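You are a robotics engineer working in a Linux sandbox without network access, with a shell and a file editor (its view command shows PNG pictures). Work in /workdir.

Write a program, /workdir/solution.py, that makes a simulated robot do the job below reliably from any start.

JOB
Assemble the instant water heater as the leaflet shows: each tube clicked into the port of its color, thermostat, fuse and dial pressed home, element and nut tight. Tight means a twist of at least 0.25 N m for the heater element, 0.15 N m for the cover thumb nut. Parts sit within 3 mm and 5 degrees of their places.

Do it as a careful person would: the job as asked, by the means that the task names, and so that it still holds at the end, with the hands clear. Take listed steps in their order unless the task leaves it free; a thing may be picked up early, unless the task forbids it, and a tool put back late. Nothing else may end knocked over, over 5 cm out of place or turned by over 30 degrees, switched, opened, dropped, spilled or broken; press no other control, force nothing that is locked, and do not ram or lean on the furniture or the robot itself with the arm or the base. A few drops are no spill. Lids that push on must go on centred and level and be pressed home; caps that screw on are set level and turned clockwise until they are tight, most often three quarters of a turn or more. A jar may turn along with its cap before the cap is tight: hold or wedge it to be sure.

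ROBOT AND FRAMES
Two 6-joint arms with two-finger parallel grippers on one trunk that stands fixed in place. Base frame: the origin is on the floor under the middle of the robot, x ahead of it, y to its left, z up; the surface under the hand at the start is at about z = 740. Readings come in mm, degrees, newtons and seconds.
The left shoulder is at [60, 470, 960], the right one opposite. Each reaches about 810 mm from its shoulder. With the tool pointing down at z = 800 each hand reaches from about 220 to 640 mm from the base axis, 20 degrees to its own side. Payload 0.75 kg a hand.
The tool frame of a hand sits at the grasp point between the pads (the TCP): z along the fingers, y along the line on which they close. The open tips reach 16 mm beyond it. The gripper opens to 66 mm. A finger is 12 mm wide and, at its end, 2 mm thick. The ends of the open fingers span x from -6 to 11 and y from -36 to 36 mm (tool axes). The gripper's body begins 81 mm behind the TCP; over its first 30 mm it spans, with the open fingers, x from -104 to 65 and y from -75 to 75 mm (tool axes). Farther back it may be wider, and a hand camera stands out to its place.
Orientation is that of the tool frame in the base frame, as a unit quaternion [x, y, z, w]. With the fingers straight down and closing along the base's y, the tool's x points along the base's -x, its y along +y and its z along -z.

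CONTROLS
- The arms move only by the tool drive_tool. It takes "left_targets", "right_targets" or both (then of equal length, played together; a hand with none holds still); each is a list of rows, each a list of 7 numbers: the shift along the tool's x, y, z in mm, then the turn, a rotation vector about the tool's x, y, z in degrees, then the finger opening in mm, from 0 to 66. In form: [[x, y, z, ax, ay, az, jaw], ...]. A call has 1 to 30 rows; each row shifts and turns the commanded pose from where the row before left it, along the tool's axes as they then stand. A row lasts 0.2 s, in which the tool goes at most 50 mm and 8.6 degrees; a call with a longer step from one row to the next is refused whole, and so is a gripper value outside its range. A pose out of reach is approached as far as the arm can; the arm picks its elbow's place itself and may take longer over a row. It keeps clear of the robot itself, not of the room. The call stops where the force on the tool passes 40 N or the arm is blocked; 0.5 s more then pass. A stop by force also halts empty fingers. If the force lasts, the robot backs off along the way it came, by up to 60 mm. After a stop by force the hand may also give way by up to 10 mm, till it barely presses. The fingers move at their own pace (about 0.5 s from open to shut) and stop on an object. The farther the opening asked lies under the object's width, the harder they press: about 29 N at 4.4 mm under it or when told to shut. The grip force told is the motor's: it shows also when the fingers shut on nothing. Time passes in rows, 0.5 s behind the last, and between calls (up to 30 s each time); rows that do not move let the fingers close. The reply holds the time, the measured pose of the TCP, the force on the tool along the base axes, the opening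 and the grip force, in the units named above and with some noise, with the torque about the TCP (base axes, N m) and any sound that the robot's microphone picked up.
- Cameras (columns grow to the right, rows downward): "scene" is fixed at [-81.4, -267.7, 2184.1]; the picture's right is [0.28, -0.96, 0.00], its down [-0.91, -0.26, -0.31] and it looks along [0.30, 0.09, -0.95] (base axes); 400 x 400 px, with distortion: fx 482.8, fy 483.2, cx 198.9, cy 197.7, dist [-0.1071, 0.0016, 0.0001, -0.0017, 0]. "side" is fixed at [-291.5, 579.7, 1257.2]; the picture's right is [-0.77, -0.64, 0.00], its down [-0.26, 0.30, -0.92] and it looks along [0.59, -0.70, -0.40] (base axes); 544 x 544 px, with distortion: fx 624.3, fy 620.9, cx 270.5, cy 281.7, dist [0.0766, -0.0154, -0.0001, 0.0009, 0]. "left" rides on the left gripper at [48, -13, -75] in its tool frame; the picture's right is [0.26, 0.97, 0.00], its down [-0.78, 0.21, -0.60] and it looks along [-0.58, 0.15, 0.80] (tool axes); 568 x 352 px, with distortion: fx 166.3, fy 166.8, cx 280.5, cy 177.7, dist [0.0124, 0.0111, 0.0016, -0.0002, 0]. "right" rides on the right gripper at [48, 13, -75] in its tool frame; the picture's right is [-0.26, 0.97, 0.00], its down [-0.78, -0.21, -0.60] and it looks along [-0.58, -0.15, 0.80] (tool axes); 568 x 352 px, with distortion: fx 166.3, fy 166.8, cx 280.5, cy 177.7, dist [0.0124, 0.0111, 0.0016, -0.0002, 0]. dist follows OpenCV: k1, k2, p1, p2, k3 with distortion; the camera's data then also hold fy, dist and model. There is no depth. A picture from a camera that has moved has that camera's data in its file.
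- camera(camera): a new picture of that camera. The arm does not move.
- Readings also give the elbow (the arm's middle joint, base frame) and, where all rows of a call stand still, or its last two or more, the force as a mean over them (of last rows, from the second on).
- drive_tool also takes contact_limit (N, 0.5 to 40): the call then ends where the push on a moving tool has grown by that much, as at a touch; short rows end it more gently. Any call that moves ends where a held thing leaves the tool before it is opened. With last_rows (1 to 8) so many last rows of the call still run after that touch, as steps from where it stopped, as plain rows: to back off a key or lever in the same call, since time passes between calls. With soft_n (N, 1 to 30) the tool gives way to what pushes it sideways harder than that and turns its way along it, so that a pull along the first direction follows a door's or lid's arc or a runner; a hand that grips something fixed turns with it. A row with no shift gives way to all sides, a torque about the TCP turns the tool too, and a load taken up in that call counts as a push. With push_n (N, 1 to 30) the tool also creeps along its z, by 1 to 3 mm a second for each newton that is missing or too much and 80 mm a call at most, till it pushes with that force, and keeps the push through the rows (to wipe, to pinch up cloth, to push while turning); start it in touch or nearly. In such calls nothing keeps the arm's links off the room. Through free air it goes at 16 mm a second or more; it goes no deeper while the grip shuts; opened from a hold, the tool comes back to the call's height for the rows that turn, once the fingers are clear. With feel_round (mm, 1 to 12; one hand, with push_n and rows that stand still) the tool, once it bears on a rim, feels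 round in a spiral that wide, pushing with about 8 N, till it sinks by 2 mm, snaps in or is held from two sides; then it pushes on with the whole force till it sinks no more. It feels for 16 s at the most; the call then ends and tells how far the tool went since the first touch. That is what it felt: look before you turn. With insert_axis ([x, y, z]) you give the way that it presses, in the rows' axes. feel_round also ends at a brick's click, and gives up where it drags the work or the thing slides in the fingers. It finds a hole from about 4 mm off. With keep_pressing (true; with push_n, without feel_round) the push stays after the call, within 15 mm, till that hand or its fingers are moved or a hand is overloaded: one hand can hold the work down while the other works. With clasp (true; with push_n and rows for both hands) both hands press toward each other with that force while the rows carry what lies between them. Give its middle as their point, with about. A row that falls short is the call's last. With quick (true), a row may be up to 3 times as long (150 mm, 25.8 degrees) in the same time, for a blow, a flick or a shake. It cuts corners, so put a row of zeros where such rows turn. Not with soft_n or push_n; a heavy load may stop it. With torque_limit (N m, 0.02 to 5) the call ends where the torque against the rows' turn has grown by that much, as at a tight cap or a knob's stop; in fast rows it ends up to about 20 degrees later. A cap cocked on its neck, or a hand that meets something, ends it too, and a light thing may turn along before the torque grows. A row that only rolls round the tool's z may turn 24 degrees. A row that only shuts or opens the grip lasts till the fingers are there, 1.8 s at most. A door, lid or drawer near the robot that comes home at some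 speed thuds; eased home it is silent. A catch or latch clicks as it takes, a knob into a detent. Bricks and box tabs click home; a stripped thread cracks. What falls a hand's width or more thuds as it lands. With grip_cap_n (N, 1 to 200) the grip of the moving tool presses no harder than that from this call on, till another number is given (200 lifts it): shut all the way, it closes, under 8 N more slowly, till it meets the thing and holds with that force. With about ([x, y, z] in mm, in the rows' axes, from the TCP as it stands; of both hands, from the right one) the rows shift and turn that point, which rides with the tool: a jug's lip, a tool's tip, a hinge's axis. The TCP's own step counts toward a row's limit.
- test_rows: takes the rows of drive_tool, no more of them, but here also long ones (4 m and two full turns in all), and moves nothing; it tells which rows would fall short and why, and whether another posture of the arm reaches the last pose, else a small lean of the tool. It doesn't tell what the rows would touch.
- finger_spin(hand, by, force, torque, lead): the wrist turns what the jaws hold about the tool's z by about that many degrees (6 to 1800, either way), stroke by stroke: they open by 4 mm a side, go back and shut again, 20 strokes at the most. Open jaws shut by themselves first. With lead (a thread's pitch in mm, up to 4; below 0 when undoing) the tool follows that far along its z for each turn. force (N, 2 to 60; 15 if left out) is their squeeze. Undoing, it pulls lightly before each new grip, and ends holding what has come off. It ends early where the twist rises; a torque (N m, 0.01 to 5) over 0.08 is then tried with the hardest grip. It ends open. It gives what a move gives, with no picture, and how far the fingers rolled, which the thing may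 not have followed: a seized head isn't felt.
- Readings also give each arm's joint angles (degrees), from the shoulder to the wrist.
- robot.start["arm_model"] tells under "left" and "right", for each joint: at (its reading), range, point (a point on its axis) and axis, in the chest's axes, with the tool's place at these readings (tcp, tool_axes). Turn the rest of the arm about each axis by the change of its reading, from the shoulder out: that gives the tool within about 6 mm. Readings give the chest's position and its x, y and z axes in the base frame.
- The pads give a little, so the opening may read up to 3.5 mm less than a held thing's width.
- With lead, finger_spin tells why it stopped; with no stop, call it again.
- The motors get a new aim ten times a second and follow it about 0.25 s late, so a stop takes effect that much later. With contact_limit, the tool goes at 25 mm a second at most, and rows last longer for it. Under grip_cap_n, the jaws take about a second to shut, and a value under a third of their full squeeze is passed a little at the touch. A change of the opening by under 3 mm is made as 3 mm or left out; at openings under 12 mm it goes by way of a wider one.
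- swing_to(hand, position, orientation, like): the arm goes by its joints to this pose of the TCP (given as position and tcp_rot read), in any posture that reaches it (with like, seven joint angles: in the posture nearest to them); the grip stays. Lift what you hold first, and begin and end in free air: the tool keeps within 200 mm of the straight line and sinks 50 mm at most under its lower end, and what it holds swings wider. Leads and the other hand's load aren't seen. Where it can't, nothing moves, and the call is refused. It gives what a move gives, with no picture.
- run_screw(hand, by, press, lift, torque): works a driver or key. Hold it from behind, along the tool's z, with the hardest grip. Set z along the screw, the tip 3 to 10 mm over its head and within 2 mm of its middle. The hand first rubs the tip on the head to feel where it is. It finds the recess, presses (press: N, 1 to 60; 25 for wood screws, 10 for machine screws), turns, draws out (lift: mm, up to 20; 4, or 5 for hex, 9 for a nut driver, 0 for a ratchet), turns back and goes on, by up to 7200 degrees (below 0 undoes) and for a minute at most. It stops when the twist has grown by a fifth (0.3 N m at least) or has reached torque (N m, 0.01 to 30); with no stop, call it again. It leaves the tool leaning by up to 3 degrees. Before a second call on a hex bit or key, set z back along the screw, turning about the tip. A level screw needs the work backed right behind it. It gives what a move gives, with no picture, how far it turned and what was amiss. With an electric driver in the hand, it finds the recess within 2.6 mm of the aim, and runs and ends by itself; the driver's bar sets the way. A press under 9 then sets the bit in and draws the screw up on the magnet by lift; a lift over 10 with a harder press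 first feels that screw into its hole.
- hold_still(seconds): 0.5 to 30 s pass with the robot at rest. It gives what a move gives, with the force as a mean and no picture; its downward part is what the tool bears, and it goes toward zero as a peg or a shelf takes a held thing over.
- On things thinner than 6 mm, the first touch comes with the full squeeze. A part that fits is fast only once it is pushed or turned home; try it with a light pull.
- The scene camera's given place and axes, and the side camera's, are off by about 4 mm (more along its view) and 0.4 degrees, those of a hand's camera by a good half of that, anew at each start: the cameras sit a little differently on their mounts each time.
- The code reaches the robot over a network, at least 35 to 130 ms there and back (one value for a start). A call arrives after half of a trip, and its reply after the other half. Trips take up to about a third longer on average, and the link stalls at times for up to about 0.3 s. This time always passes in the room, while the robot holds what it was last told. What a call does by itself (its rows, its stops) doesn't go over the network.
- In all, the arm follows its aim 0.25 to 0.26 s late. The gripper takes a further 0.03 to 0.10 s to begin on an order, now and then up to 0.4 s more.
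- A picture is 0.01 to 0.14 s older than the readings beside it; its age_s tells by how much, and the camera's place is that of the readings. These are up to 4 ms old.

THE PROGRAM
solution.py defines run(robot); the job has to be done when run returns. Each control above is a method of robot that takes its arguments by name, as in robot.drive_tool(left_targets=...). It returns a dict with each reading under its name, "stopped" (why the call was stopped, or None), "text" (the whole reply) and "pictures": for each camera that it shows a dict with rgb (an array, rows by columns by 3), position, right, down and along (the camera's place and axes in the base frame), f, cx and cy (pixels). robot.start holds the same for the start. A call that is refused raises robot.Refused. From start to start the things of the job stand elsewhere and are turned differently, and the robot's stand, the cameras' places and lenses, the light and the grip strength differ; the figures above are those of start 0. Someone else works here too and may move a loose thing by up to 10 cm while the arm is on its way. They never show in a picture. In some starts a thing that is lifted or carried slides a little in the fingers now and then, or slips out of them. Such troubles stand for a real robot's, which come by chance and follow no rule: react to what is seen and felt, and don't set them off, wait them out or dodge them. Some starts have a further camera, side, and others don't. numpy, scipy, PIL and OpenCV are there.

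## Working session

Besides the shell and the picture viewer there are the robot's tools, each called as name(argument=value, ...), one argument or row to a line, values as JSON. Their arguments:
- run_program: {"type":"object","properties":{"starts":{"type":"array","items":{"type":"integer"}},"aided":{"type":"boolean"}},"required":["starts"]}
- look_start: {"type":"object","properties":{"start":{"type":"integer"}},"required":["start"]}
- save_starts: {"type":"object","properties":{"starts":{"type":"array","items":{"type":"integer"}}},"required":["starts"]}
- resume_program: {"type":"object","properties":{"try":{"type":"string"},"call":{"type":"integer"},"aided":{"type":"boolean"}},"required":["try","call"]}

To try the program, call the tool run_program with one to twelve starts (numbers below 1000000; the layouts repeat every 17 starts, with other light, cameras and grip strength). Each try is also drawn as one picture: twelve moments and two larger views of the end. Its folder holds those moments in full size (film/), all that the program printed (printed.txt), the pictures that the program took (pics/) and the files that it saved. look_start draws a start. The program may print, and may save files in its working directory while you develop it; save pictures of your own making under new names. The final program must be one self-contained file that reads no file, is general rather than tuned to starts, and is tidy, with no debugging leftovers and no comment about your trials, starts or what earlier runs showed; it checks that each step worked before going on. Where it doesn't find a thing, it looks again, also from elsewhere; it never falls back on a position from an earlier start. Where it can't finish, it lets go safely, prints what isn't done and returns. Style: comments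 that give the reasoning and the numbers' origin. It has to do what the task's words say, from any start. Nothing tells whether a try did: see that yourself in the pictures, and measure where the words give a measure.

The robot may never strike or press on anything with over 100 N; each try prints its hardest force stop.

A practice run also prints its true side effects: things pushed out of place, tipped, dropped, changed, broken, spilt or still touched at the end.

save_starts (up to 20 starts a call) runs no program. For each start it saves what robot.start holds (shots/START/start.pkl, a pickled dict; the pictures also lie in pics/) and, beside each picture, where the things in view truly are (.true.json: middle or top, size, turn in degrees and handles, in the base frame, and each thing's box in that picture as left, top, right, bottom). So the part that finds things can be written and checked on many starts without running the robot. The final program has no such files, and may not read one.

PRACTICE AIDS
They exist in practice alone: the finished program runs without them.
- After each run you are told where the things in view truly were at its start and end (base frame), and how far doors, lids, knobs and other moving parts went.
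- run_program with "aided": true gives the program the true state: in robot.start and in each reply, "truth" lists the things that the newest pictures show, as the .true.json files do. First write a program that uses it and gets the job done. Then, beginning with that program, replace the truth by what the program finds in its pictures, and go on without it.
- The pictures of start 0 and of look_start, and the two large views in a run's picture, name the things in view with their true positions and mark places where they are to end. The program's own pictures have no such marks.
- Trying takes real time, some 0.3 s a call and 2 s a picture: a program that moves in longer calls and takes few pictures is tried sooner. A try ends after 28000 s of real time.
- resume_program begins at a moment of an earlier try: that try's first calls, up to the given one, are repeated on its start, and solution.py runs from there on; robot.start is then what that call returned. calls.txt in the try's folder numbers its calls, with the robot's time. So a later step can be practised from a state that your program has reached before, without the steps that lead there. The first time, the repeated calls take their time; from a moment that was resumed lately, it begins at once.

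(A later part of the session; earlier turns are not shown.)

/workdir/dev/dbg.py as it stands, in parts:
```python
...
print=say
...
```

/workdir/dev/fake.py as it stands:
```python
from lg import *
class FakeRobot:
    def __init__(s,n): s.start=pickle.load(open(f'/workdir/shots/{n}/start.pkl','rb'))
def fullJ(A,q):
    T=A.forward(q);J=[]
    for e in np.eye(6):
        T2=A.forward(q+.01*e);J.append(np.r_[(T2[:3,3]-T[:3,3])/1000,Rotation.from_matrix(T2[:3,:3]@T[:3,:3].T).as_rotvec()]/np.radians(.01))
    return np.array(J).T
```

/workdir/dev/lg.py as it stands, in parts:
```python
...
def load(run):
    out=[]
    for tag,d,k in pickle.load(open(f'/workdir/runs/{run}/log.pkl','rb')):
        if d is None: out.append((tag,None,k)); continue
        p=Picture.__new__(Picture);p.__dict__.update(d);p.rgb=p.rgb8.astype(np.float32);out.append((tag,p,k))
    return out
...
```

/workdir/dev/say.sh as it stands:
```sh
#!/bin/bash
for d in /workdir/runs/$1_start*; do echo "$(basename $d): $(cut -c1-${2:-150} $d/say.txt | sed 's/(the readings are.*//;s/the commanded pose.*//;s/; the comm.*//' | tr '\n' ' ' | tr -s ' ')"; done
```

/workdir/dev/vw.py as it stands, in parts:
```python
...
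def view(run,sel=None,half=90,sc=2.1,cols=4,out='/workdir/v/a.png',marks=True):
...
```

```bash
cd /workdir; cat src/h_steps.py
```

```text
# ---------------------------------------------------------------- fitting parts

# Where a part is offered to its seat, try by try (mm): the seats catch it from about 1.5 mm off.
OFFERS = [(0, 0), (0, 0), (1.6, 0), (-1.6, 0), (0, 1.6), (0, -1.6), (0, 0)]
IN_FINGERS = (8, 13, 18, 22, 26)       # N; under more a part slides up between the pads
FROM_ABOVE = (10, 18, 24, 29, 34)      # N; the robot stops by itself where it reads 40
CHECKS = [(0, 10, 0, 0, 90), (60, 10, 0, 0, 90), (-60, 10, 0, 0, 90)]       # views of a seat, given as in SURVEY
SPIN_ROOM = 10                         # the fingers open this much for the way back of a stroke


class Fitter(Finder):
    """Puts parts into their seats and makes them fast."""

    def seat(self, part, height=0):
        return self.case @ shifted(part.seat, z=height)

    def height(self, part):
        return part.place[2, 3] - self.seat(part)[2, 3]

    def above_home(self, arm):
        return self.foot(arm)[2] - self.seat(self.part)[2, 3]

    def approach(self, arm, yaw, target, see_base):
        """Bring the held part's foot to 3 mm over `target()`, looking again and again on the way
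        down at the part and, with `see_base`, at what it goes onto."""
        def goal_seen():
            picture = arm.look()
            self.see_held(arm, picture)
            if see_base:
                see_base(picture)
            return self.held_goal(target(), yaw)

        if np.linalg.norm(self.foot(arm) - target()[:3, 3]) > 25:
            self.travel(arm, arm.raised(arm.joints_for(self.held_goal(target(), yaw)), HOVER), stay_high=True)
            above = arm.raised(arm.joints_for(goal_seen()), HOVER)
            if np.abs(above - arm.joints).max() > 0.3:
                arm.follow(np.linspace(arm.joints, above, 4), 25)
        for gap, within in ((6, 2), (3, 0.6)):
            goal = goal_seen()
            self.line_up(arm, goal, self.hold[:3, 3], within)
            self.lower(arm, goal, self.hold[:3, 3], gap, 2)

    def set_down(self, target, see_base=None):
        part, arm = self.part, self.carrying.arm
        self.approach(arm, self.carrying.yaw, lambda: shifted(target(), z=part.kind.draw - 2), see_base)
        if part.kind.draw > 12:
            arm.slide(8 - part.kind.draw, 4)
        self.touch_down(arm, lambda: self.foot(arm)[2] - target()[2, 3])
        level = target()[2, 3]
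        self.let_go(arm)
        part.place = upright((*part.place[:2, 3], level), heading(part.place[:3, 0]))

    def slide_in(self, arm, yaw):
        """Lower the held part from just over its seat; tell whether it got as far as it slides freely."""
        part, circled = self.part, 0
        for _ in range(16):
            before = self.above_home(arm)
            wanted = max(part.rest - 2.5, part.entry - 3.5 if before > part.entry - 2 else before - 10)
            if before < part.entry - 2 and wanted > part.rest + 10:
                # Over a long way the shoulder's arc would stray from the seat's axis.
                arm.follow(arm.line(arm.joints, self.held_goal(self.seat(part, wanted), yaw)), 4)
                stuck = self.above_home(arm) > before - 3
            else:
                arm.dip(np.clip(before - wanted, 2, 7))
                stuck = self.above_home(arm) > before - 0.6 * np.clip(before - wanted, 2, 7) or wanted < part.rest
            if stuck:
                # Borne down by about 4 N, the part drops as the circle takes it over the opening.
                before = self.above_home(arm)
                arm.circle(self.hold[:3, 3], 2.8)
                circled = 0 if self.above_home(arm) < before - 1.5 else circled + 1
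            if stuck and self.above_home(arm) < part.rest + 2:
                return True
            if circled == (1 if before > part.entry - 2 else 2):
                break
        return False

    def insert(self, arm, yaw):
        """Put the held part into its seat, and press it if it clicks; tell whether it is in."""
        part, mute = self.part, 0
        for offer in OFFERS:
            # The cover hides the case from the hand that holds it.
            self.approach(arm, yaw, lambda: shifted(self.seat(part, part.entry), *offer), None if part.kind is COVER else self.see_case)
            if self.slide_in(arm, yaw):
                clicks, mute = self.ears.clicks, mute + 1
                if part.kind.clicks:
                    self.press(arm, part, self.hold[:3, 3], lambda: self.above_home(arm), IN_FINGERS)
                # On the rim of a shallow seat a part stands hardly higher than in it. That shows
                # on the wide gasket; the others are let go without a click only as a last resort.
                if (part.fast or self.ears.clicks > clicks or part.entry - part.rest > 3 or (part.regrips >= 2 and mute == 3)
                        or (part.kind is GASKET and self.in_seat(arm.look(), part) is not None)):
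                    return True
            arm.relax()
            arm.slide(max(6, part.entry + 10 - self.above_home(arm)))
            if mute == 3 and part.kind.clicks:
                break           # the pressing may have skewed it in the fingers
        return False

    def clicks_due(self):
        return sum(part.fast and part.kind.clicks for part in self.parts)

    def press(self, arm, part, point, left, forces):
        """Press straight down, harder and harder, till the part clicks; `left()` is the way still to go."""
        # The dial can lever the thermostat loose, and then presses that back in before it clicks itself.
        wanted = 1 + (self.clicks_due() if part.kind is DIAL else min(self.clicks_due(), self.ears.clicks))
        for force in forces:
            try:
                arm.ease(arm.pushing(arm.joints_for(shifted(arm.tool, z=-np.clip(left(), 0, 3))), force, point))
            except Stopped:
                break
            if self.ears.clicks >= wanted or left() < -5 or arm.reply[arm.side + "_force"][2] > 32:
                break
        if self.ears.clicks >= wanted:
            part.fitted = part.caught = part.fast = True

    def press_from_above(self, part):
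        """Press a part that stands in its seat with the fingertips, which cannot slide as a grip does."""
        kind, (height, opening) = part.kind, part.kind.face
        obstacles, choices = self.obstacles(part), []
        for arm, lean, turn in itertools.product((self.right, self.left), range(0, 40, 4), kind.widths):
            # A leaning fingertip presses with its front corner.
            axes, point = tool_axes(turn, lean), np.array([TIP_FRONT - 1 if lean else 3.8, 0, TIP_Z])
            tool = pose(axes, [0, 0, height] - axes @ point)
            choices.append((lean / 2 + self.cost(arm, self.seat(part) @ tool, opening, 12, obstacles, 0), arm, tool, point))
        cost, arm, tool, point = min(choices, key=lambda choice: choice[0])
        if cost == np.inf:
            raise Trouble(f"the top of the {part.name} is out of reach")
        above = arm.raised(arm.joints_for(self.seat(part) @ tool), kind.top - height + part.rest + HOVER)
        arm.jaw = opening + 20
        if np.abs(above - arm.joints).max() < 12 and not arm.parked:
            arm.follow(np.linspace(arm.joints, above, 4), 10)
        else:
            self.travel(arm, above)
        self.see_seated(arm, part)
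        arm.grip(opening)
        goal = self.seat(part, self.height(part)) @ tool
        self.line_up(arm, goal, point, 1)
        self.lower(arm, goal, point, 3, 2)
        self.line_up(arm, goal, point, 1)
        arm.dip(6)
        self.press(arm, part, point, lambda: carry(arm.tool, point)[2] - self.seat(part, height)[2, 3], FROM_ABOVE)
        arm.relax()
        arm.slide(kind.top - height + 12)
        arm.take_over()
        arm.grip(OPEN - 20)
        if not part.fast:
            self.see_seated(arm, part)

    def in_seat(self, picture, part):
        """The part's pose if the picture shows it in its seat, home or still resting on it."""
        self.see_case(picture)
        kind, seat = part.kind, self.seat(part)
        guess = seat if kind.keyed else upright(seat[:3, 3], heading(part.place[:3, 0]))
        starts = [(0, 0, z, 0, 0, turn) for z in {0, part.rest} for turn in ((0, -15, 15) if kind is ELEMENT else (0,))]
        # A gasket that misses lies beside its seat; the other parts can only stand too high.
        sigma = (2, 2, 0.3, 0.3, 0.3, 8) if kind is GASKET else (0.3, 0.3, 5, 0.3, 0.3, 8)
        match = measure_widely(kind.shape, guess, sigma, [picture], starts, screens=self.solids(part) + placed(CASE.solids, self.case))
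        offset = (inverse(seat) @ match.place)[:3, 3]
        if match.support > 0.5 and np.hypot(*offset[:2]) < 2 and -3 < offset[2] < part.rest + 3:
            return match.place

    def see_seated(self, arm, part):
        """Make sure that a part is in its seat: from where the hand is, else from over that seat."""
        for view in CHECKS if arm.parked else (None, *CHECKS):
            picture = self.view_case(arm, self.case @ upright((*part.seat[:2, 3], 0)), *view) if view else arm.look()
            place = self.in_seat(picture, part) if picture else None
            if place is not None:
                part.place, part.fitted = place, True
                return
        part.fitted = part.caught
        raise Trouble(f"the {part.name} is not seen in its seat")

    # ---- threads

    def plan_strokes(self, arm, part):
        """The tool's pose on the seat, and the rolls from and to which it turns without touching anything."""
        kind, seat, obstacles = part.kind, self.seat(part), self.obstacles(part)
        points = hand_points(kind.widths[0] + SPIN_ROOM)
        points, choices = points[points[:, 2] < TIP_Z - 4], []
        for lean, swing in itertools.product(range(0, 30, 2), (0, -25, 25)):
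            tool = holding(kind, heading(seat[:3, 3] - arm.shoulder) - heading(seat[:3, 0]) + swing, lean)
            if not arm.reaches(seat @ tool, bend=26):
                continue
            # Rolled about a leaning axis, the pads tilt on the part; they bear up to 5 degrees.
            widest = 145 if lean <= 5 else int(np.degrees(np.arcsin(5 / lean)))
            free = np.array([roll for roll in range(-widest, widest + 1, 3)
                             if clearance(carry(seat @ rolled(tool, roll), points), obstacles).min() > 3.5])
            for run in np.split(free, np.flatnonzero(np.diff(free) > 3) + 1):
                if len(run) > 5:
                    spare = max(0, np.ptp(run) - 200) / 2
                    choices.append((np.ptp(run) - 2 * spare - 3 * lean - abs(swing) / 5, tool, run[0] + spare, run[-1] - spare))
            if choices and max(choice[0] for choice in choices) > 60:
                break
        if not choices:
            raise Trouble(f"there is no room to turn the {part.name}")
        return max(choices, key=lambda choice: choice[0])[1:]

    def stroke(self, arm, angle, twist, torques):
        """Turn the gripped part clockwise in steps, adding the torque read at each to `torques`.

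        Returns the angle turned and the twist reached, which is the torque beyond that of free
        turning. The stroke ends once the part stands still, since slipping pads wander off it.
        """
        steps, twists = int(np.ceil(angle / 20)), []
        for step in range(1, steps + 1):
            arm.roll(angle / steps)
            torques.append(-arm.tool[:3, 2] @ arm.reply[arm.side + "_wrist_torque"])
            twists.append(torques[-1] - np.median(torques))
            # A reading is good to 0.05 N m, so one has to be well over the mark or two just over it.
            reached = max(twists[-1] - 0.08, min(twists[-2:]) - 0.01 if step > 1 else 0)
            if reached >= twist or (step > 2 and min(twists[-3:]) > twist / 2):
                break
        if twist <= reached < twist + 0.1:
            arm.roll(5)         # a little more, since friction in the wrist reads as twist, too
        return angle * step / steps, reached

    def screw(self, part):
        """Turn a part that rests on its thread, stroke by stroke, till it is tight."""
        arm, kind, width = self.right, part.kind, part.kind.widths[0]
        tool, first, last = self.plan_strokes(arm, part)

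        def goal():
            # One height serves from the first turn to the last: the part sinks by 5 mm only.
            return upright((*part.place[:2, 3], self.seat(part)[2, 3]), heading(self.case[:3, 0])) @ rolled(tool, first)

        # The wrist's friction reads 0.1 to 0.2 N m; the readings of free turning soon replace this guess.
        torques, turned, twist, hard_strokes, missed = [0.15] * 3, 0, 0, 0, 0
        arm.jaw = width + SPIN_ROOM
        # 5 mm of a 1 mm thread are 1800 degrees.
        while not part.fast and turned < 3200 and hard_strokes < 4 and missed < 4:
            # Hundreds of rows let the commanded pose drift, so every third stroke begins with a fresh look.
            self.straddle(arm, part, goal, feel=False)
            for left in (2, 1, 0):
                angle = 0
                if self.shut(arm, width):
                    if turned < 300:
                        arm.dip(3)          # till the thread has taken, the part needs bearing down
                    angle, twist = self.stroke(arm, last - first, kind.twist, torques)
                    self.report(arm, part, turned + angle, torques[-10:])
                    arm.roll(-1)
                turned, hard_strokes, missed = turned + angle, hard_strokes + (twist > kind.twist / 2), 0 if angle else missed + 1
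                part.caught, part.fast = part.caught or turned > 360, twist >= kind.twist
                arm.grip(width + SPIN_ROOM)
                if part.fast or not angle or not left:
                    break
                arm.roll(1 - angle)
                self.line_up(arm, goal(), PINCH, 1.5)
                self.lower(arm, goal(), PINCH, 0, 1.8)
            arm.slide(kind.top - kind.grip + 12)
            arm.take_over()
            self.see_seated(arm, part)
        if not part.fast:
            raise Trouble(f"the {part.name} took a twist of {twist:.2f} N m only")
```

```bash
cd /workdir; cat src/i_job.py; cat dev/dbg.py dev/full.py
```

```text
# ---------------------------------------------------------------- the job

# The arms share little room over the table, but both reach the stand's top with an upright tool.
# The cover waits there, and the plain end of its top serves as a table for handing small parts over.
COVER_REST = upright((120, 40, STAND_TOP), -90)
PLAIN_END = upright((48, -14, 35))
TRIES = 8


class Job(Fitter):
    """The leaflet's steps."""

    def __init__(self, robot):
        super().__init__(robot)
        self.done = []

    def best_plan(self, part, target, entry, source=None):
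        return min((self.plan(arm, part, target, entry, source) for arm in (self.right, self.left)), key=lambda plan: plan.cost)

    def take(self, part, target, entry):
        """Pick the part up, unless it is held already, in the way that suits `target`."""
        if self.part is None:
            self.locate(part)
            plan = self.best_plan(part, target, entry)
            if plan.cost == np.inf:
                part.lose()
                raise Trouble(f"the {part.name} is out of reach")
            self.pick(part, plan)

    def rest_cover(self, cover):
        if self.part is cover or apart(self.locate(cover), COVER_REST) > 30:
            self.take(cover, COVER_REST, 10)
            self.set_down(lambda: COVER_REST)

    def hand_over(self, part):
        cover = self.named("cover")
        self.take(part, self.locate(cover) @ PLAIN_END, 10)
        self.set_down(lambda: cover.place @ PLAIN_END, lambda picture: self.see_standing(picture, cover, 8))

    def fetch(self, part):
        """Take the part up, by way of the stand if no hand gets it to its seat with ease."""
        cover, stroke = self.named("cover"), part.entry + HOVER
        if self.part is None and part.kind.ledge is not None and not cover.fitted:
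            self.locate(cover)
            self.locate(part)
            stop = COVER_REST if part is cover else COVER_REST @ PLAIN_END
            direct, onward = (self.best_plan(part, self.seat(part), stroke, source) for source in (part.place, stop))
            if direct.cost > max(8, onward.cost + 6) and self.best_plan(part, stop, 10).arm is not onward.arm:
                self.persist(cover, self.rest_cover)
                if part is not cover:
                    self.persist(part, self.hand_over)
        self.take(part, self.seat(part), stroke)

    def put_in(self, part):
        self.fetch(part)
        arm = self.carrying.arm
        if not self.insert(arm, self.carrying.yaw):
            if part.kind.ledge is not None:
                # The next try begins with a fresh grip.
                self.put_back()
                part.regrips += 1
            raise Trouble(f"the {part.name} does not go into its seat")
        self.let_go(arm)
        if not part.fast:
            self.see_seated(arm, part)

    def install(self, part):
        """One step of the leaflet, from wherever an earlier attempt left off."""
        kind = part.kind
        if not part.fitted:
            self.put_in(part)
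        elif not (part.fast and kind.clicks):
            self.see_seated(self.right, part)
        if kind.twist and not part.fast:
            self.screw(part)
        if kind.face and not part.fast:
            self.press_from_above(part)
        if kind.face and not part.fast and (kind.clicks or self.height(part) > 1.5):
            self.press_from_above(part)
        # A click is proof enough; else the picture, which is good to a millimetre, has to show the part down.
        if kind.clicks and part.fast:
            part.place = self.seat(part)
        if self.height(part) > 2.5:
            part.fitted, part.fast = part.caught, False
            raise Trouble(f"the {part.name} stands {self.height(part):.1f} mm high")
        self.note_done(part, self.height(part), part.fast and kind.clicks)

    def draw_back(self):
        """Get the hands clear after a trouble. What is still held stays held, unless it is fast."""
        for arm in (self.right, self.left):
            if arm.parked:
                continue
            if self.holds(arm) and self.part.fast:
                self.part = None
            if arm.jaw == 0 and not self.holds(arm):
                arm.grip(max(arm.opening + 11, 20))
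            arm.take_over()
            if self.holds(arm) and arm.opening < EMPTY:
                self.part.place = arm.tool @ self.hold
                self.part.lose()
                self.part = None
            arm.slide(np.clip(self.part.entry + 10 - self.above_home(arm), 25, 90) if self.holds(arm) else 30)

    def persist(self, part, step):
        """Do a step, beginning anew as often as need be."""
        for attempt in range(TRIES):
            try:
                if attempt:
                    self.draw_back()
                if self.case_lost:
                    self.find_case()
                if attempt == TRIES // 2 and part:
                    # Perhaps one part has been taken for another.
                    self.find([other for other in self.parts if not other.fitted and other.kind is not COVER and other is not self.part])
                return step(part)
            except Trouble as trouble:
                print(f"Trouble: {trouble}.")
                self.note_trouble()
        raise GivenUp

    def mend(self):
        """Press home again what was heard coming loose. Under the cover only the dial can do that."""
        covered, missing = self.named("cover").fitted, self.clicks_due() - self.ears.clicks
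        if missing > 0 and covered and not self.named("dial").fitted:
            return
        for part in self.parts:
            if missing > 0 and part.fast and part.kind.clicks and not (covered and part.kind in (THERMOSTAT, FUSE)):
                part.caught = part.fast = False
                self.persist(part, self.install)
                missing -= part.fast
                part.caught = part.fast = True
        self.ears.clicks = self.clicks_due()

    def get_ready(self, _):
        for arm in (self.right, self.left):
            arm.take_over()
        self.find_case()
        self.survey(self.right)
        self.survey(self.left)
        self.find(self.parts)

    def assemble(self):
        def farthest_first(parts):
            return sorted(parts, key=lambda part: -np.linalg.norm(self.seat(part)[:3, 3] - self.right.shoulder))

        self.persist(None, self.get_ready)
        # Within a step of the leaflet the far ports come first, so the hand needn't reach past a tube.
        self.parts = [part for _, alike in itertools.groupby(self.parts, lambda part: part.kind) for part in farthest_first(alike)]
        for part in self.parts:
            self.persist(part, self.install)
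            self.mend()
            self.done.append(part)

    def put_back(self):
        if self.part:
            origin = self.part.place
            self.set_down(lambda: origin)

    def leave(self):
        """Put back what is still held, and take both hands away."""
        for step in (self.draw_back, self.put_back, lambda: self.park(self.right), lambda: self.park(self.left)):
            try:
                step()
            except Trouble as trouble:
                print(f"Trouble: {trouble}.")


def run(robot):
    job = Job(robot)
    try:
        job.assemble()
    except GivenUp:
        print("Not done:", ", ".join(part.name for part in job.parts if part not in job.done))
    job.leave()


import pickle, time, traceback
np.set_printoptions(suppress=True, linewidth=200, precision=2)
LOG = [];SAID=[]
def say(*a): SAID.append(' '.join(map(str,a)))
print=say
def truth(reply, name):
    return [t for t in reply.get("truth", []) if t["name"] == name]
def tpose(t, z=None):
    return upright([t["centre"][0], t["centre"][1], t["foot_top_z"][0] if z is None else z], t["yaw"])
def keep(tag, pic, **k):
    pic.rgb8 = pic.__dict__.get('rgb8',pic.rgb.astype("uint8")); d = dict(pic.__dict__); del d["rgb"];d.pop("tinted",0)
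    LOG.append((tag, d, k))
def dump():
    pickle.dump(LOG, open("log.pkl", "wb"))
def state(tag,arm,**k):
    r=arm.reply;s=arm.side
    LOG.append((tag,None,dict(k,side=s,aim=arm.aim.copy(),q=arm.joints.copy(),F=np.array(r.get(s+'_mean force',r[s+'_force'])),M=np.array(r[s+'_wrist_torque']),tool=arm.tool,open=arm.opening,gf=r[s+'_gripper_force'],jr=np.delete(r[s+'_joint angles'],2),pos=np.array(r[s+'_position']),quat=np.array(r[s+'_tcp_rot']),text=extra(r),t=r['t'],stopped=r['stopped'])))
def extra(r):
    return ' | '.join(l for l in r['text'].split('\n') if not l.startswith(('t:','left_','right_','chest','left joints','right joints','stops so')))[:300]
def _wrap(cls,name):
    f=getattr(cls,name)
    def g(self,*a,**k):
        q0=self.joints.copy()
        try: return f(self,*a,**k)
        finally: state(name,self,q0=q0,goal=a[0] if name in('nudge','dip') else (a[0][-1] if name=='follow' else None))
    setattr(cls,name,g)
for _n in('follow','circle','roll','nudge','dip','ease','grip'): _wrap(Arm,_n)
_note=Arm.note
def note(self,reply):
    _note(self,reply)
    if extra(reply) and reply['t']>0 and extra(reply)!='heard: snap': say('   !',round(reply['t']),extra(reply))
Arm.note=note
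TN={'gasket':'heater gasket','fuse':'thermal fuse','thermostat':'thermostat','element':'heater element','thumb nut':'cover thumb nut','dial':'thermostat dial','white tube':'white vent tube','blue tube':'blue inlet tube','red tube':'red outlet tube','cover':'wiring cover'}
def tilt(P): return Rotation.from_matrix(P[:3,:3]@about_z(-heading(P[:3,0]))).as_rotvec(degrees=True)[:2]

_look=Arm.look
def look(self):
    self.pic=_look(self);return self.pic
Arm.look=look
_ss=Handler.see_standing
def ss(self,pic,part,reach):
    pl=part.place
    try: _ss(self,pic,part,reach)
    except Trouble as e:
        keep('lost',pic,name=part.name,place=pl);raise
    keep('standing',pic,name=part.name,place=part.place)
Handler.see_standing=ss
def rel(H,arm,part):
    P=inverse(H.case)@arm.tool@H.hold;return P[:3,3]-part.seat[:3,3],tilt(P)
_sh=Handler.see_held
def sh(self,arm,pic):
    ok=_sh(self,arm,pic);keep('held' if ok else 'heldlost',pic,case=self.case,name=self.part.name,place=pic.tool@self.hold)
    if not ok: TR.append('?')
    return ok
Handler.see_held=sh
_sc=Handler.see_case
def sc(self,pic):
    try: _sc(self,pic)
    except Trouble:
        keep('caselost',pic,case=self.case);raise
Handler.see_case=sc
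_se=Fitter.in_seat
def se(self,pic,part):
    pl=_se(self,pic,part);ok=pl is not None;keep('seated' if ok else 'unseated',pic,case=self.case,name=part.name,place=pl if ok else self.seat(part))
    if not ok: TR.append('u')
    return pl
Fitter.in_seat=se
def report(self,arm,part,turned,torques):
    LOG.append(('stroke',None,dict(t=arm.reply['t'],name=part.name,turned=turned,torques=(100*np.array(torques)).astype(int),z=carry(arm.tool,PINCH)[2])))
Fitter.report=report
def report_find(self,parts,pic):
    LOG.append(('find',None,dict(t=now(self),found={p.name:(p.place,p.score) for p in parts if p.place is not None},sought=[p.name for p in parts])))
_la=Finder.look_at
def la(self,spot):
    pic=_la(self,spot)
    if pic: keep('over',pic,case=self.case)
    return pic
Finder.look_at=la
Finder.report_find=report_find
_si=Fitter.slide_in
TR=[]
def si(self,arm,yaw):
    a=rel(self,arm,self.part)[0];ok=_si(self,arm,yaw);b=rel(self,arm,self.part)[0];TR.append('+' if ok else '-')
    LOG.append(('trial',None,dict(t=arm.reply['t'],name=self.part.name,a=a,b=b,ok=ok,F=arm.reply[arm.side+'_force'][2],lean=self.carrying.lean)));return ok
Fitter.slide_in=si
def note_done(self,part,h,c):
    tr=''.join(TR);say('%s:%s%d%s%s'%(part.name[:3],self.carrying.arm.side[0],self.carrying.lean,tr,'c' if c else '%.1f'%h));TR.clear()
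    LOG.append(('done',None,dict(t=now(self),name=part.name)))
Job.note_done=note_done
def now(H): return round(max(H.left.reply['t'],H.right.reply['t']))
def note_trouble(self):
    say('   t',now(self),''.join(TR),[l.split(' in ')[-1] for l in traceback.format_exc().split('\n') if 'File' in l and ' in g' not in l][1:]);TR.clear()
Job.note_trouble=note_trouble
_run=run
def run(robot):
    try: main(robot)
    except Exception:
        say(''.join(l[-60:]+';' for l in traceback.format_exc().split('\n') if 'File' in l and ' in g' not in l).replace('  File "solution.py", line',''),traceback.format_exc().split('\n')[-2][:150])
    dump();open('say.txt','w').write('\n'.join(SAID))

def main(robot): _run(robot)
```

```bash
cd /workdir; dev/say.sh 027 100 | grep -v "start38\|start24" | sed 's/stopped in row [0-9]* ([a-z]* hand): the force on the tool passed its limit at 40 N/40N/g' | cut -c1-900; cat dev/vw.py; cat dev/lq.py
```

```text
027_start17: gas:r0+0.1 ele:r15+0.9 the:r0---+c fus:r0+c ! 1047 40N (the reading col:r0+1.2 col:r0+-0.4 col:r0+0.5 cov:r0+-0.1 thu:r0+0.5 dia:r0+c red:r6+c whi:r0+c blu:r0+c 
027_start18: gas:l0+0.2 ele:l6+0.6 the:r0-+c fus:r0+c ! 922 40N (the readings col:r6+0.3 ! 1006 40N (the reading col:r0+0.6 col:r0+1.0 cov:r0+0.1 thu:r0+0.2 dia:r0+c blu:r15+c whi:r9+c red:r3+c 
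027_start19: gas:r0+0.0 ele:r15+0.9 the:r0+c fus:r0+c col:r0+0.2 col:r0+0.6 col:r0+0.4 cov:r0+0.1 thu:r0+0.3 Trouble: the dial is not where it was seen. t 1691 ['install', 'put_in', 'fetch', 'take', 'pick', 'straddle', 'ss', 'see_standing'] dia:r0+c red:r9+c whi:r0-+c blu:r0+c 
027_start20: gas:l15+0.3 ele:r21+0.5 Trouble: the thermostat does not go into its seat. t 1023 ------- ['install', 'put_in'] the:r0+c fus:r0+c ! 1294 40N (the reading col:r18+0.1 ! 1376 40N (the reading col:r6+0.2 ! 1461 40N (the reading col:r0+0.8 cov:r0+0.3 thu:r0+-0.2 dia:r0+c blu:r24+c whi:r12+c red:r0+c 
027_start25: gas:r0+-0.0 ele:r18+0.6 the:r0-+c fus:l0+c col:r6+-0.0 col:r0+0.5 col:r0+0.3 cov:r0+0.5 thu:r0+0.3 dia:r3+c blu:r0+c whi:r0+c red:r0+c 
027_start29: gas:r0+0.1 ele:r15+0.9 the:r0-+c fus:r0+c col:r0+0.1 col:r0+0.6 col:r0+0.8 cov:r0+0.0 thu:r0+0.1 dia:r0+c blu:r0+c whi:r0-+c red:r0+c 
027_start30: gas:l0+0.2 ele:l9+0.6 the:r0+c fus:r0+c col:r0+0.6 col:r0+-0.1 col:r0+0.1 cov:r0+0.3 thu:r0+-0.3 dia:r0+c blu:r6+c whi:r0+c red:r0+c 
027_start31: gas:r0+0.3 ele:r12+0.9 the:r0-+c fus:r0+c ! 960 40N (the readings col:r6+0.8 col:r0+1.0 col:r0+0.3 cov:r0+-0.0 thu:r0+-0.2 dia:r0+c blu:r9+c whi:r0+c red:r0+c 
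027_start32: gas:r0+0.0 ele:r6+0.8 Trouble: the thermostat does not go into its seat. t 881 ------- ['install', 'put_in'] the:r0+c fus:r0??+c col:r0+1.0 col:r0+0.7 col:r0+-1.3 cov:r0+-0.5 thu:r0+0.1 dia:r0+c blu:r0+c whi:r0+c red:r0+c 
027_start33: Trouble: the gasket is not seen in its seat. t 217 +uuuu ['install', 'put_in', 'see_seated'] gas:r0+-0.2 ele:l12-+0.5 the:r0-+c Trouble: the fuse does not go into its seat. t 1092 ?-------? ['install', 'put_in'] Trouble: the fuse does not go into its seat. t 1238 +++? ['install', 'put_in'] fus:r0+++uc col:r0+0.0 col:r0+0.6 ! 1652 40N (the reading col:r0+1.0 cov:r0-+0.1 thu:r0+0.2 dia:r0+c blu:r9+c whi:r0+c red:r0+c 
from fake import *
KN={p.name:p.kind for p in all_parts()}
def view(run,sel=None,half=90,sc=2.1,cols=4,out='/workdir/v/a.png',marks=True):
    ims=[]
    for i,(tag,p,k) in enumerate(load(run)):
        if p is None or (sel and not sel(i,tag,k)): continue
        mk=[];scr=[]
        if k.get('place') is not None and k.get('name'):
            sh=KN[k['name']].shape;mk.append((drawn(p,sh,k['place']),(0,255,0)));scr=placed(sh.solids,k['place'])
        if k.get('case') is not None: mk.append((drawn(p,CASE,k['case'],scr),(255,0,255)))
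        ims.append(zoom(p,carry(p.tool,[0,0,22]),half,sc,f"{i} {tag} {k.get('name')}"[:34],mk if marks else (),1.2))
    sheet(ims,cols,out)
if __name__=='__main__': view(sys.argv[1])
from fake import *
import sys
L=load(sys.argv[1]);t0,t1=float(sys.argv[2]),float(sys.argv[3]);t=0
for i,(tag,p,k) in enumerate(L):
    if tag in('stroke','trial','find','done'): continue
    if p is None: t=k['t']
    if not t0<=t<=t1: continue
    if p is not None: print(i,'PIC',tag,k.get('name'));continue
    print(i,'%.0f'%t,k['side'][0],tag[:6].ljust(6),k['q'].round(1),'a-q',(k['aim']-k['q']).round(1),carry(k['tool'],PINCH).round(1),'%.0f'%k['open'],'Fz%.0f'%k['F'][2],k['text'][:40])
```

```bash
cd /workdir; ls runs/027_start38 runs/027_start38/film runs/027_start24/film; cat dev/t18.py; cat dev/lg.py
```

```text
runs/027_start24/film:
00_0s.png
01_84s.png
02_142s.png
03_288s.png
04_460s.png
05_787s.png
06_974s.png
07_1332s.png
08_1641s.png
09_2124s.png
10_2373s.png
11_2623s.png

runs/027_start38:
calls.txt
film
film.png
log.pkl
pics
printed.txt
say.txt
solution.py

runs/027_start38/film:
00_0s.png
01_51s.png
02_142s.png
03_230s.png
04_450s.png
05_685s.png
06_944s.png
07_1162s.png
08_1590s.png
09_1958s.png
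10_2543s.png
11_2690s.png
from vw import *
import glob,os
B=[]
for d in sorted(glob.glob('/workdir/runs/'+sys.argv[2]+'_*')):
    run=os.path.basename(d);L=pickle.load(open(d+'/log.pkl','rb'))
    for i,(tag,p,k) in enumerate(L):
        if tag in('held','heldlost'): hold=inverse(p['tool'])@k['place'];case=k['case'];tool=p['tool'];pl=k['place']
        if tag=='trial' and k['name'].startswith(sys.argv[1]):
            ty=wrapped(yaw_of(tool)-heading(case[:3,0]));py=wrapped(heading(pl[:3,0])-heading(case[:3,0]),180)
            print(run[2:].replace('_start',' '),'toolyaw %4.0f partyaw %4.1f'%(ty,py),'a',k['a'].round(1),'b',k['b'].round(1),'b tool',(about_z(-ty)@k['b'])[:2].round(1),'+' if k['ok'] else '-',k['lean'])
import pickle,sys,numpy as np,cv2
sys.path.insert(0,'/workdir/dev')
from core import *
from sheet import *
np.set_printoptions(suppress=True,linewidth=200,precision=2)
def load(run):
    out=[]
    for tag,d,k in pickle.load(open(f'/workdir/runs/{run}/log.pkl','rb')):
        if d is None: out.append((tag,None,k)); continue
        p=Picture.__new__(Picture);p.__dict__.update(d);p.rgb=p.rgb8.astype(np.float32);out.append((tag,p,k))
    return out
def zoom(p,point,half,sc,tag='',marks=(),gain=1.):
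    """crop round a 3d point; marks: list of (points3d,colour)"""
    c=p.pixels(np.array(point,float)) if len(point)==3 else np.array(point,float)
    M=np.array([[sc,0,half*sc-c[0]*sc],[0,sc,half*sc-c[1]*sc]],float)
    im=cv2.warpAffine(np.clip(p.rgb*gain,0,255).astype('uint8'),M,(int(2*half*sc),)*2,flags=cv2.INTER_CUBIC)
    for P,col in marks:
        if len(P)==0: continue
        for u in p.pixels(P)@M[:,:2].T+M[:,2]:
            if np.all(abs(u)<1e4): cv2.circle(im,tuple((u*16).astype(int).tolist()),12,col,-1,cv2.LINE_AA,4)
    cv2.putText(im,tag,(4,16),0,0.5,(255,0,255),2);return im
def drawn(p,shape,place,screens=()):
    e=shape.outline(carry(inverse(place),p.camera[:3,3]));P=carry(place,e[:,:3]);return P[p.shows(P,screens)]
def plan(p,place,z,x0,x1,y0,y1,k=6):
    X,Y=np.meshgrid(np.arange(x0*k,x1*k)/k,np.arange(y1*k,y0*k,-1)/k)
    u=p.pixels(carry(place,np.stack([X,Y,0*X+z],-1))).astype(np.float32)
    return np.clip(cv2.remap(p.rgb,u,None,cv2.INTER_CUBIC),0,255).astype('uint8')
```

```bash
cd /workdir/dev; python3 - <<'E'
from vw import *
L=load('027_start38')
for i,(tag,p,k) in enumerate(L):
    if p is None: t=k['t']
    if 1900<t<2065 and tag in('trial','done','held','heldlost','seated','unseated','standing','lost'):
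        print(i,round(t),tag,k.get('name'),*( [k['a'].round(1),k['b'].round(1),k['ok'],round(k['F']),k['lean']] if tag=='trial' else []))
E
python3 lq.py 027_start38 2005 2045
```

```text
1130 1904 held white tube
1140 1924 trial white tube [-0.2  0.6 22.9] [ 0.8  2.4 16.9] False -1 15
1143 1928 held white tube
1147 1932 held white tube
1157 1952 trial white tube [ 0.4  2.6 24.3] [ 0.8  3.6 16.9] False -2 15
1160 1955 held white tube
1165 1960 held white tube
1176 1983 trial white tube [ 1.4  1.4 24.6] [-0.9  7.  15.8] False 12 15
1179 1986 held white tube
1183 1990 held white tube
1193 2011 trial white tube [-0.4 -0.3 23.1] [ 0.2 -4.7  0.5] True -4 15
1202 2026 unseated white tube
1205 2030 unseated white tube
1207 2034 unseated white tube
1209 2042 unseated white tube
1212 2050 standing white tube
1215 2057 standing white tube
1190 2006 r circle [46.2 36.5 52.7 -0.5 73.2  0.3] a-q [-0.  -0.9 -1.1  0.1 -0.1 -0.3] [469.1 -40.1 967.1] 13 Fz-4 
1191 2007 r dip    [46.2 37.  52.7 -0.6 72.9  0.2] a-q [-0.  -0.7 -1.1  0.2  0.2 -0.2] [470.  -39.7 961.5] 13 Fz-4 
1192 2011 r circle [46.2 37.3 52.3 -0.6 73.2  0.3] a-q [-0.  -1.  -0.7  0.3 -0.1 -0.3] [470.3 -39.6 960.3] 13 Fz-4 
1194 2013 r ease   [46.2 37.8 52.2 -0.6 73.4  0.4] a-q [-0.   0.2  0.5  0.   0.7 -0.1] [470.  -39.7 956.2] 13 Fz7 
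1195 2014 r ease   [46.1 37.8 52.2 -0.5 73.4  0.2] a-q [ 0.1  1.3  0.7 -0.2  1.5  0.2] [470.1 -39.7 956.3] 13 Fz19 
1196 2016 r ease   [46.2 37.9 52.  -0.7 73.7  0.2] a-q [-0.   1.9  1.4  0.1  1.6 -0.1] [470.  -40.1 956.2] 13 Fz18 
1197 2018 r ease   [46.2 37.8 52.1 -0.7 73.8  0.2] a-q [0.  2.7 1.4 0.  2.1 0. ] [469.7 -40.9 956.1] 13 Fz22 
1198 2020 r ease   [46.2 37.9 51.9 -0.7 75.2  0.3] a-q [-0.   3.1  2.1 -0.1  1.2 -0.1] [466.5 -43.9 955.4] 13 Fz25 
1199 2021 r ease   [46.2 37.8 51.4 -0.9 75.5  0.3] a-q [ 0.  -1.3 -0.3  0.2 -0.3  0. ] [467.5 -44.  958.4] 13 Fz-5 
1200 2024 r grip   [46.2 37.9 51.2 -0.9 75.3  0.3] a-q [-0.  -1.4 -0.2  0.2 -0.1  0. ] [468.1 -43.  958.7] 24 Fz1 
1201 2026 r follow [46.2 38.6 43.8 -0.8 82.1  0.3] a-q [ 0.  -1.3 -0.6 -0.1 -0.1  0.1] [467.9 -42.8 991.2] 24 Fz-6 
1202 PIC unseated white tube
1203 2029 r follow [46.2 37.3 44.3 -1.1 82.8  0.4] a-q [-0.1 -1.1 -1.4  0.2  0.2 -0.1] [ 464.7  -47.1 1000.6] 66 Fz-3 
1204 2030 r follow [46.2 41.6 35.1 -1.3 90.1 -0.4] a-q [-0.1 -1.2 -0.1  0.1 -0.8 -0.1] [ 466.2  -46.9 1005.4] 66 Fz-5 
1205 PIC unseated white tube
1206 2034 r follow [ 43.   40.7  37.    7.5  94.  -62.7] a-q [ 0.  -1.4 -0.5  0.3  0.1 -0.1] [ 454.7  -60.5 1003.9] 66 Fz5 
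1207 PIC unseated white tube
1208 2042 r follow [ 49.3  40.6  37.3 -10.4  93.9  61.7] a-q [-0.  -1.3 -0.8  0.3  0.1  0.1] [ 454.1  -60.5 1002.5] 66 Fz5 
1209 PIC unseated white tube
```

```bash
cd /workdir/dev; python3 - <<'E'
from vw import *
view('027_start38',lambda i,t,k:1120<i<1216,half=100,sc=1.9,cols=4)
E
```

```text
(no output)
```

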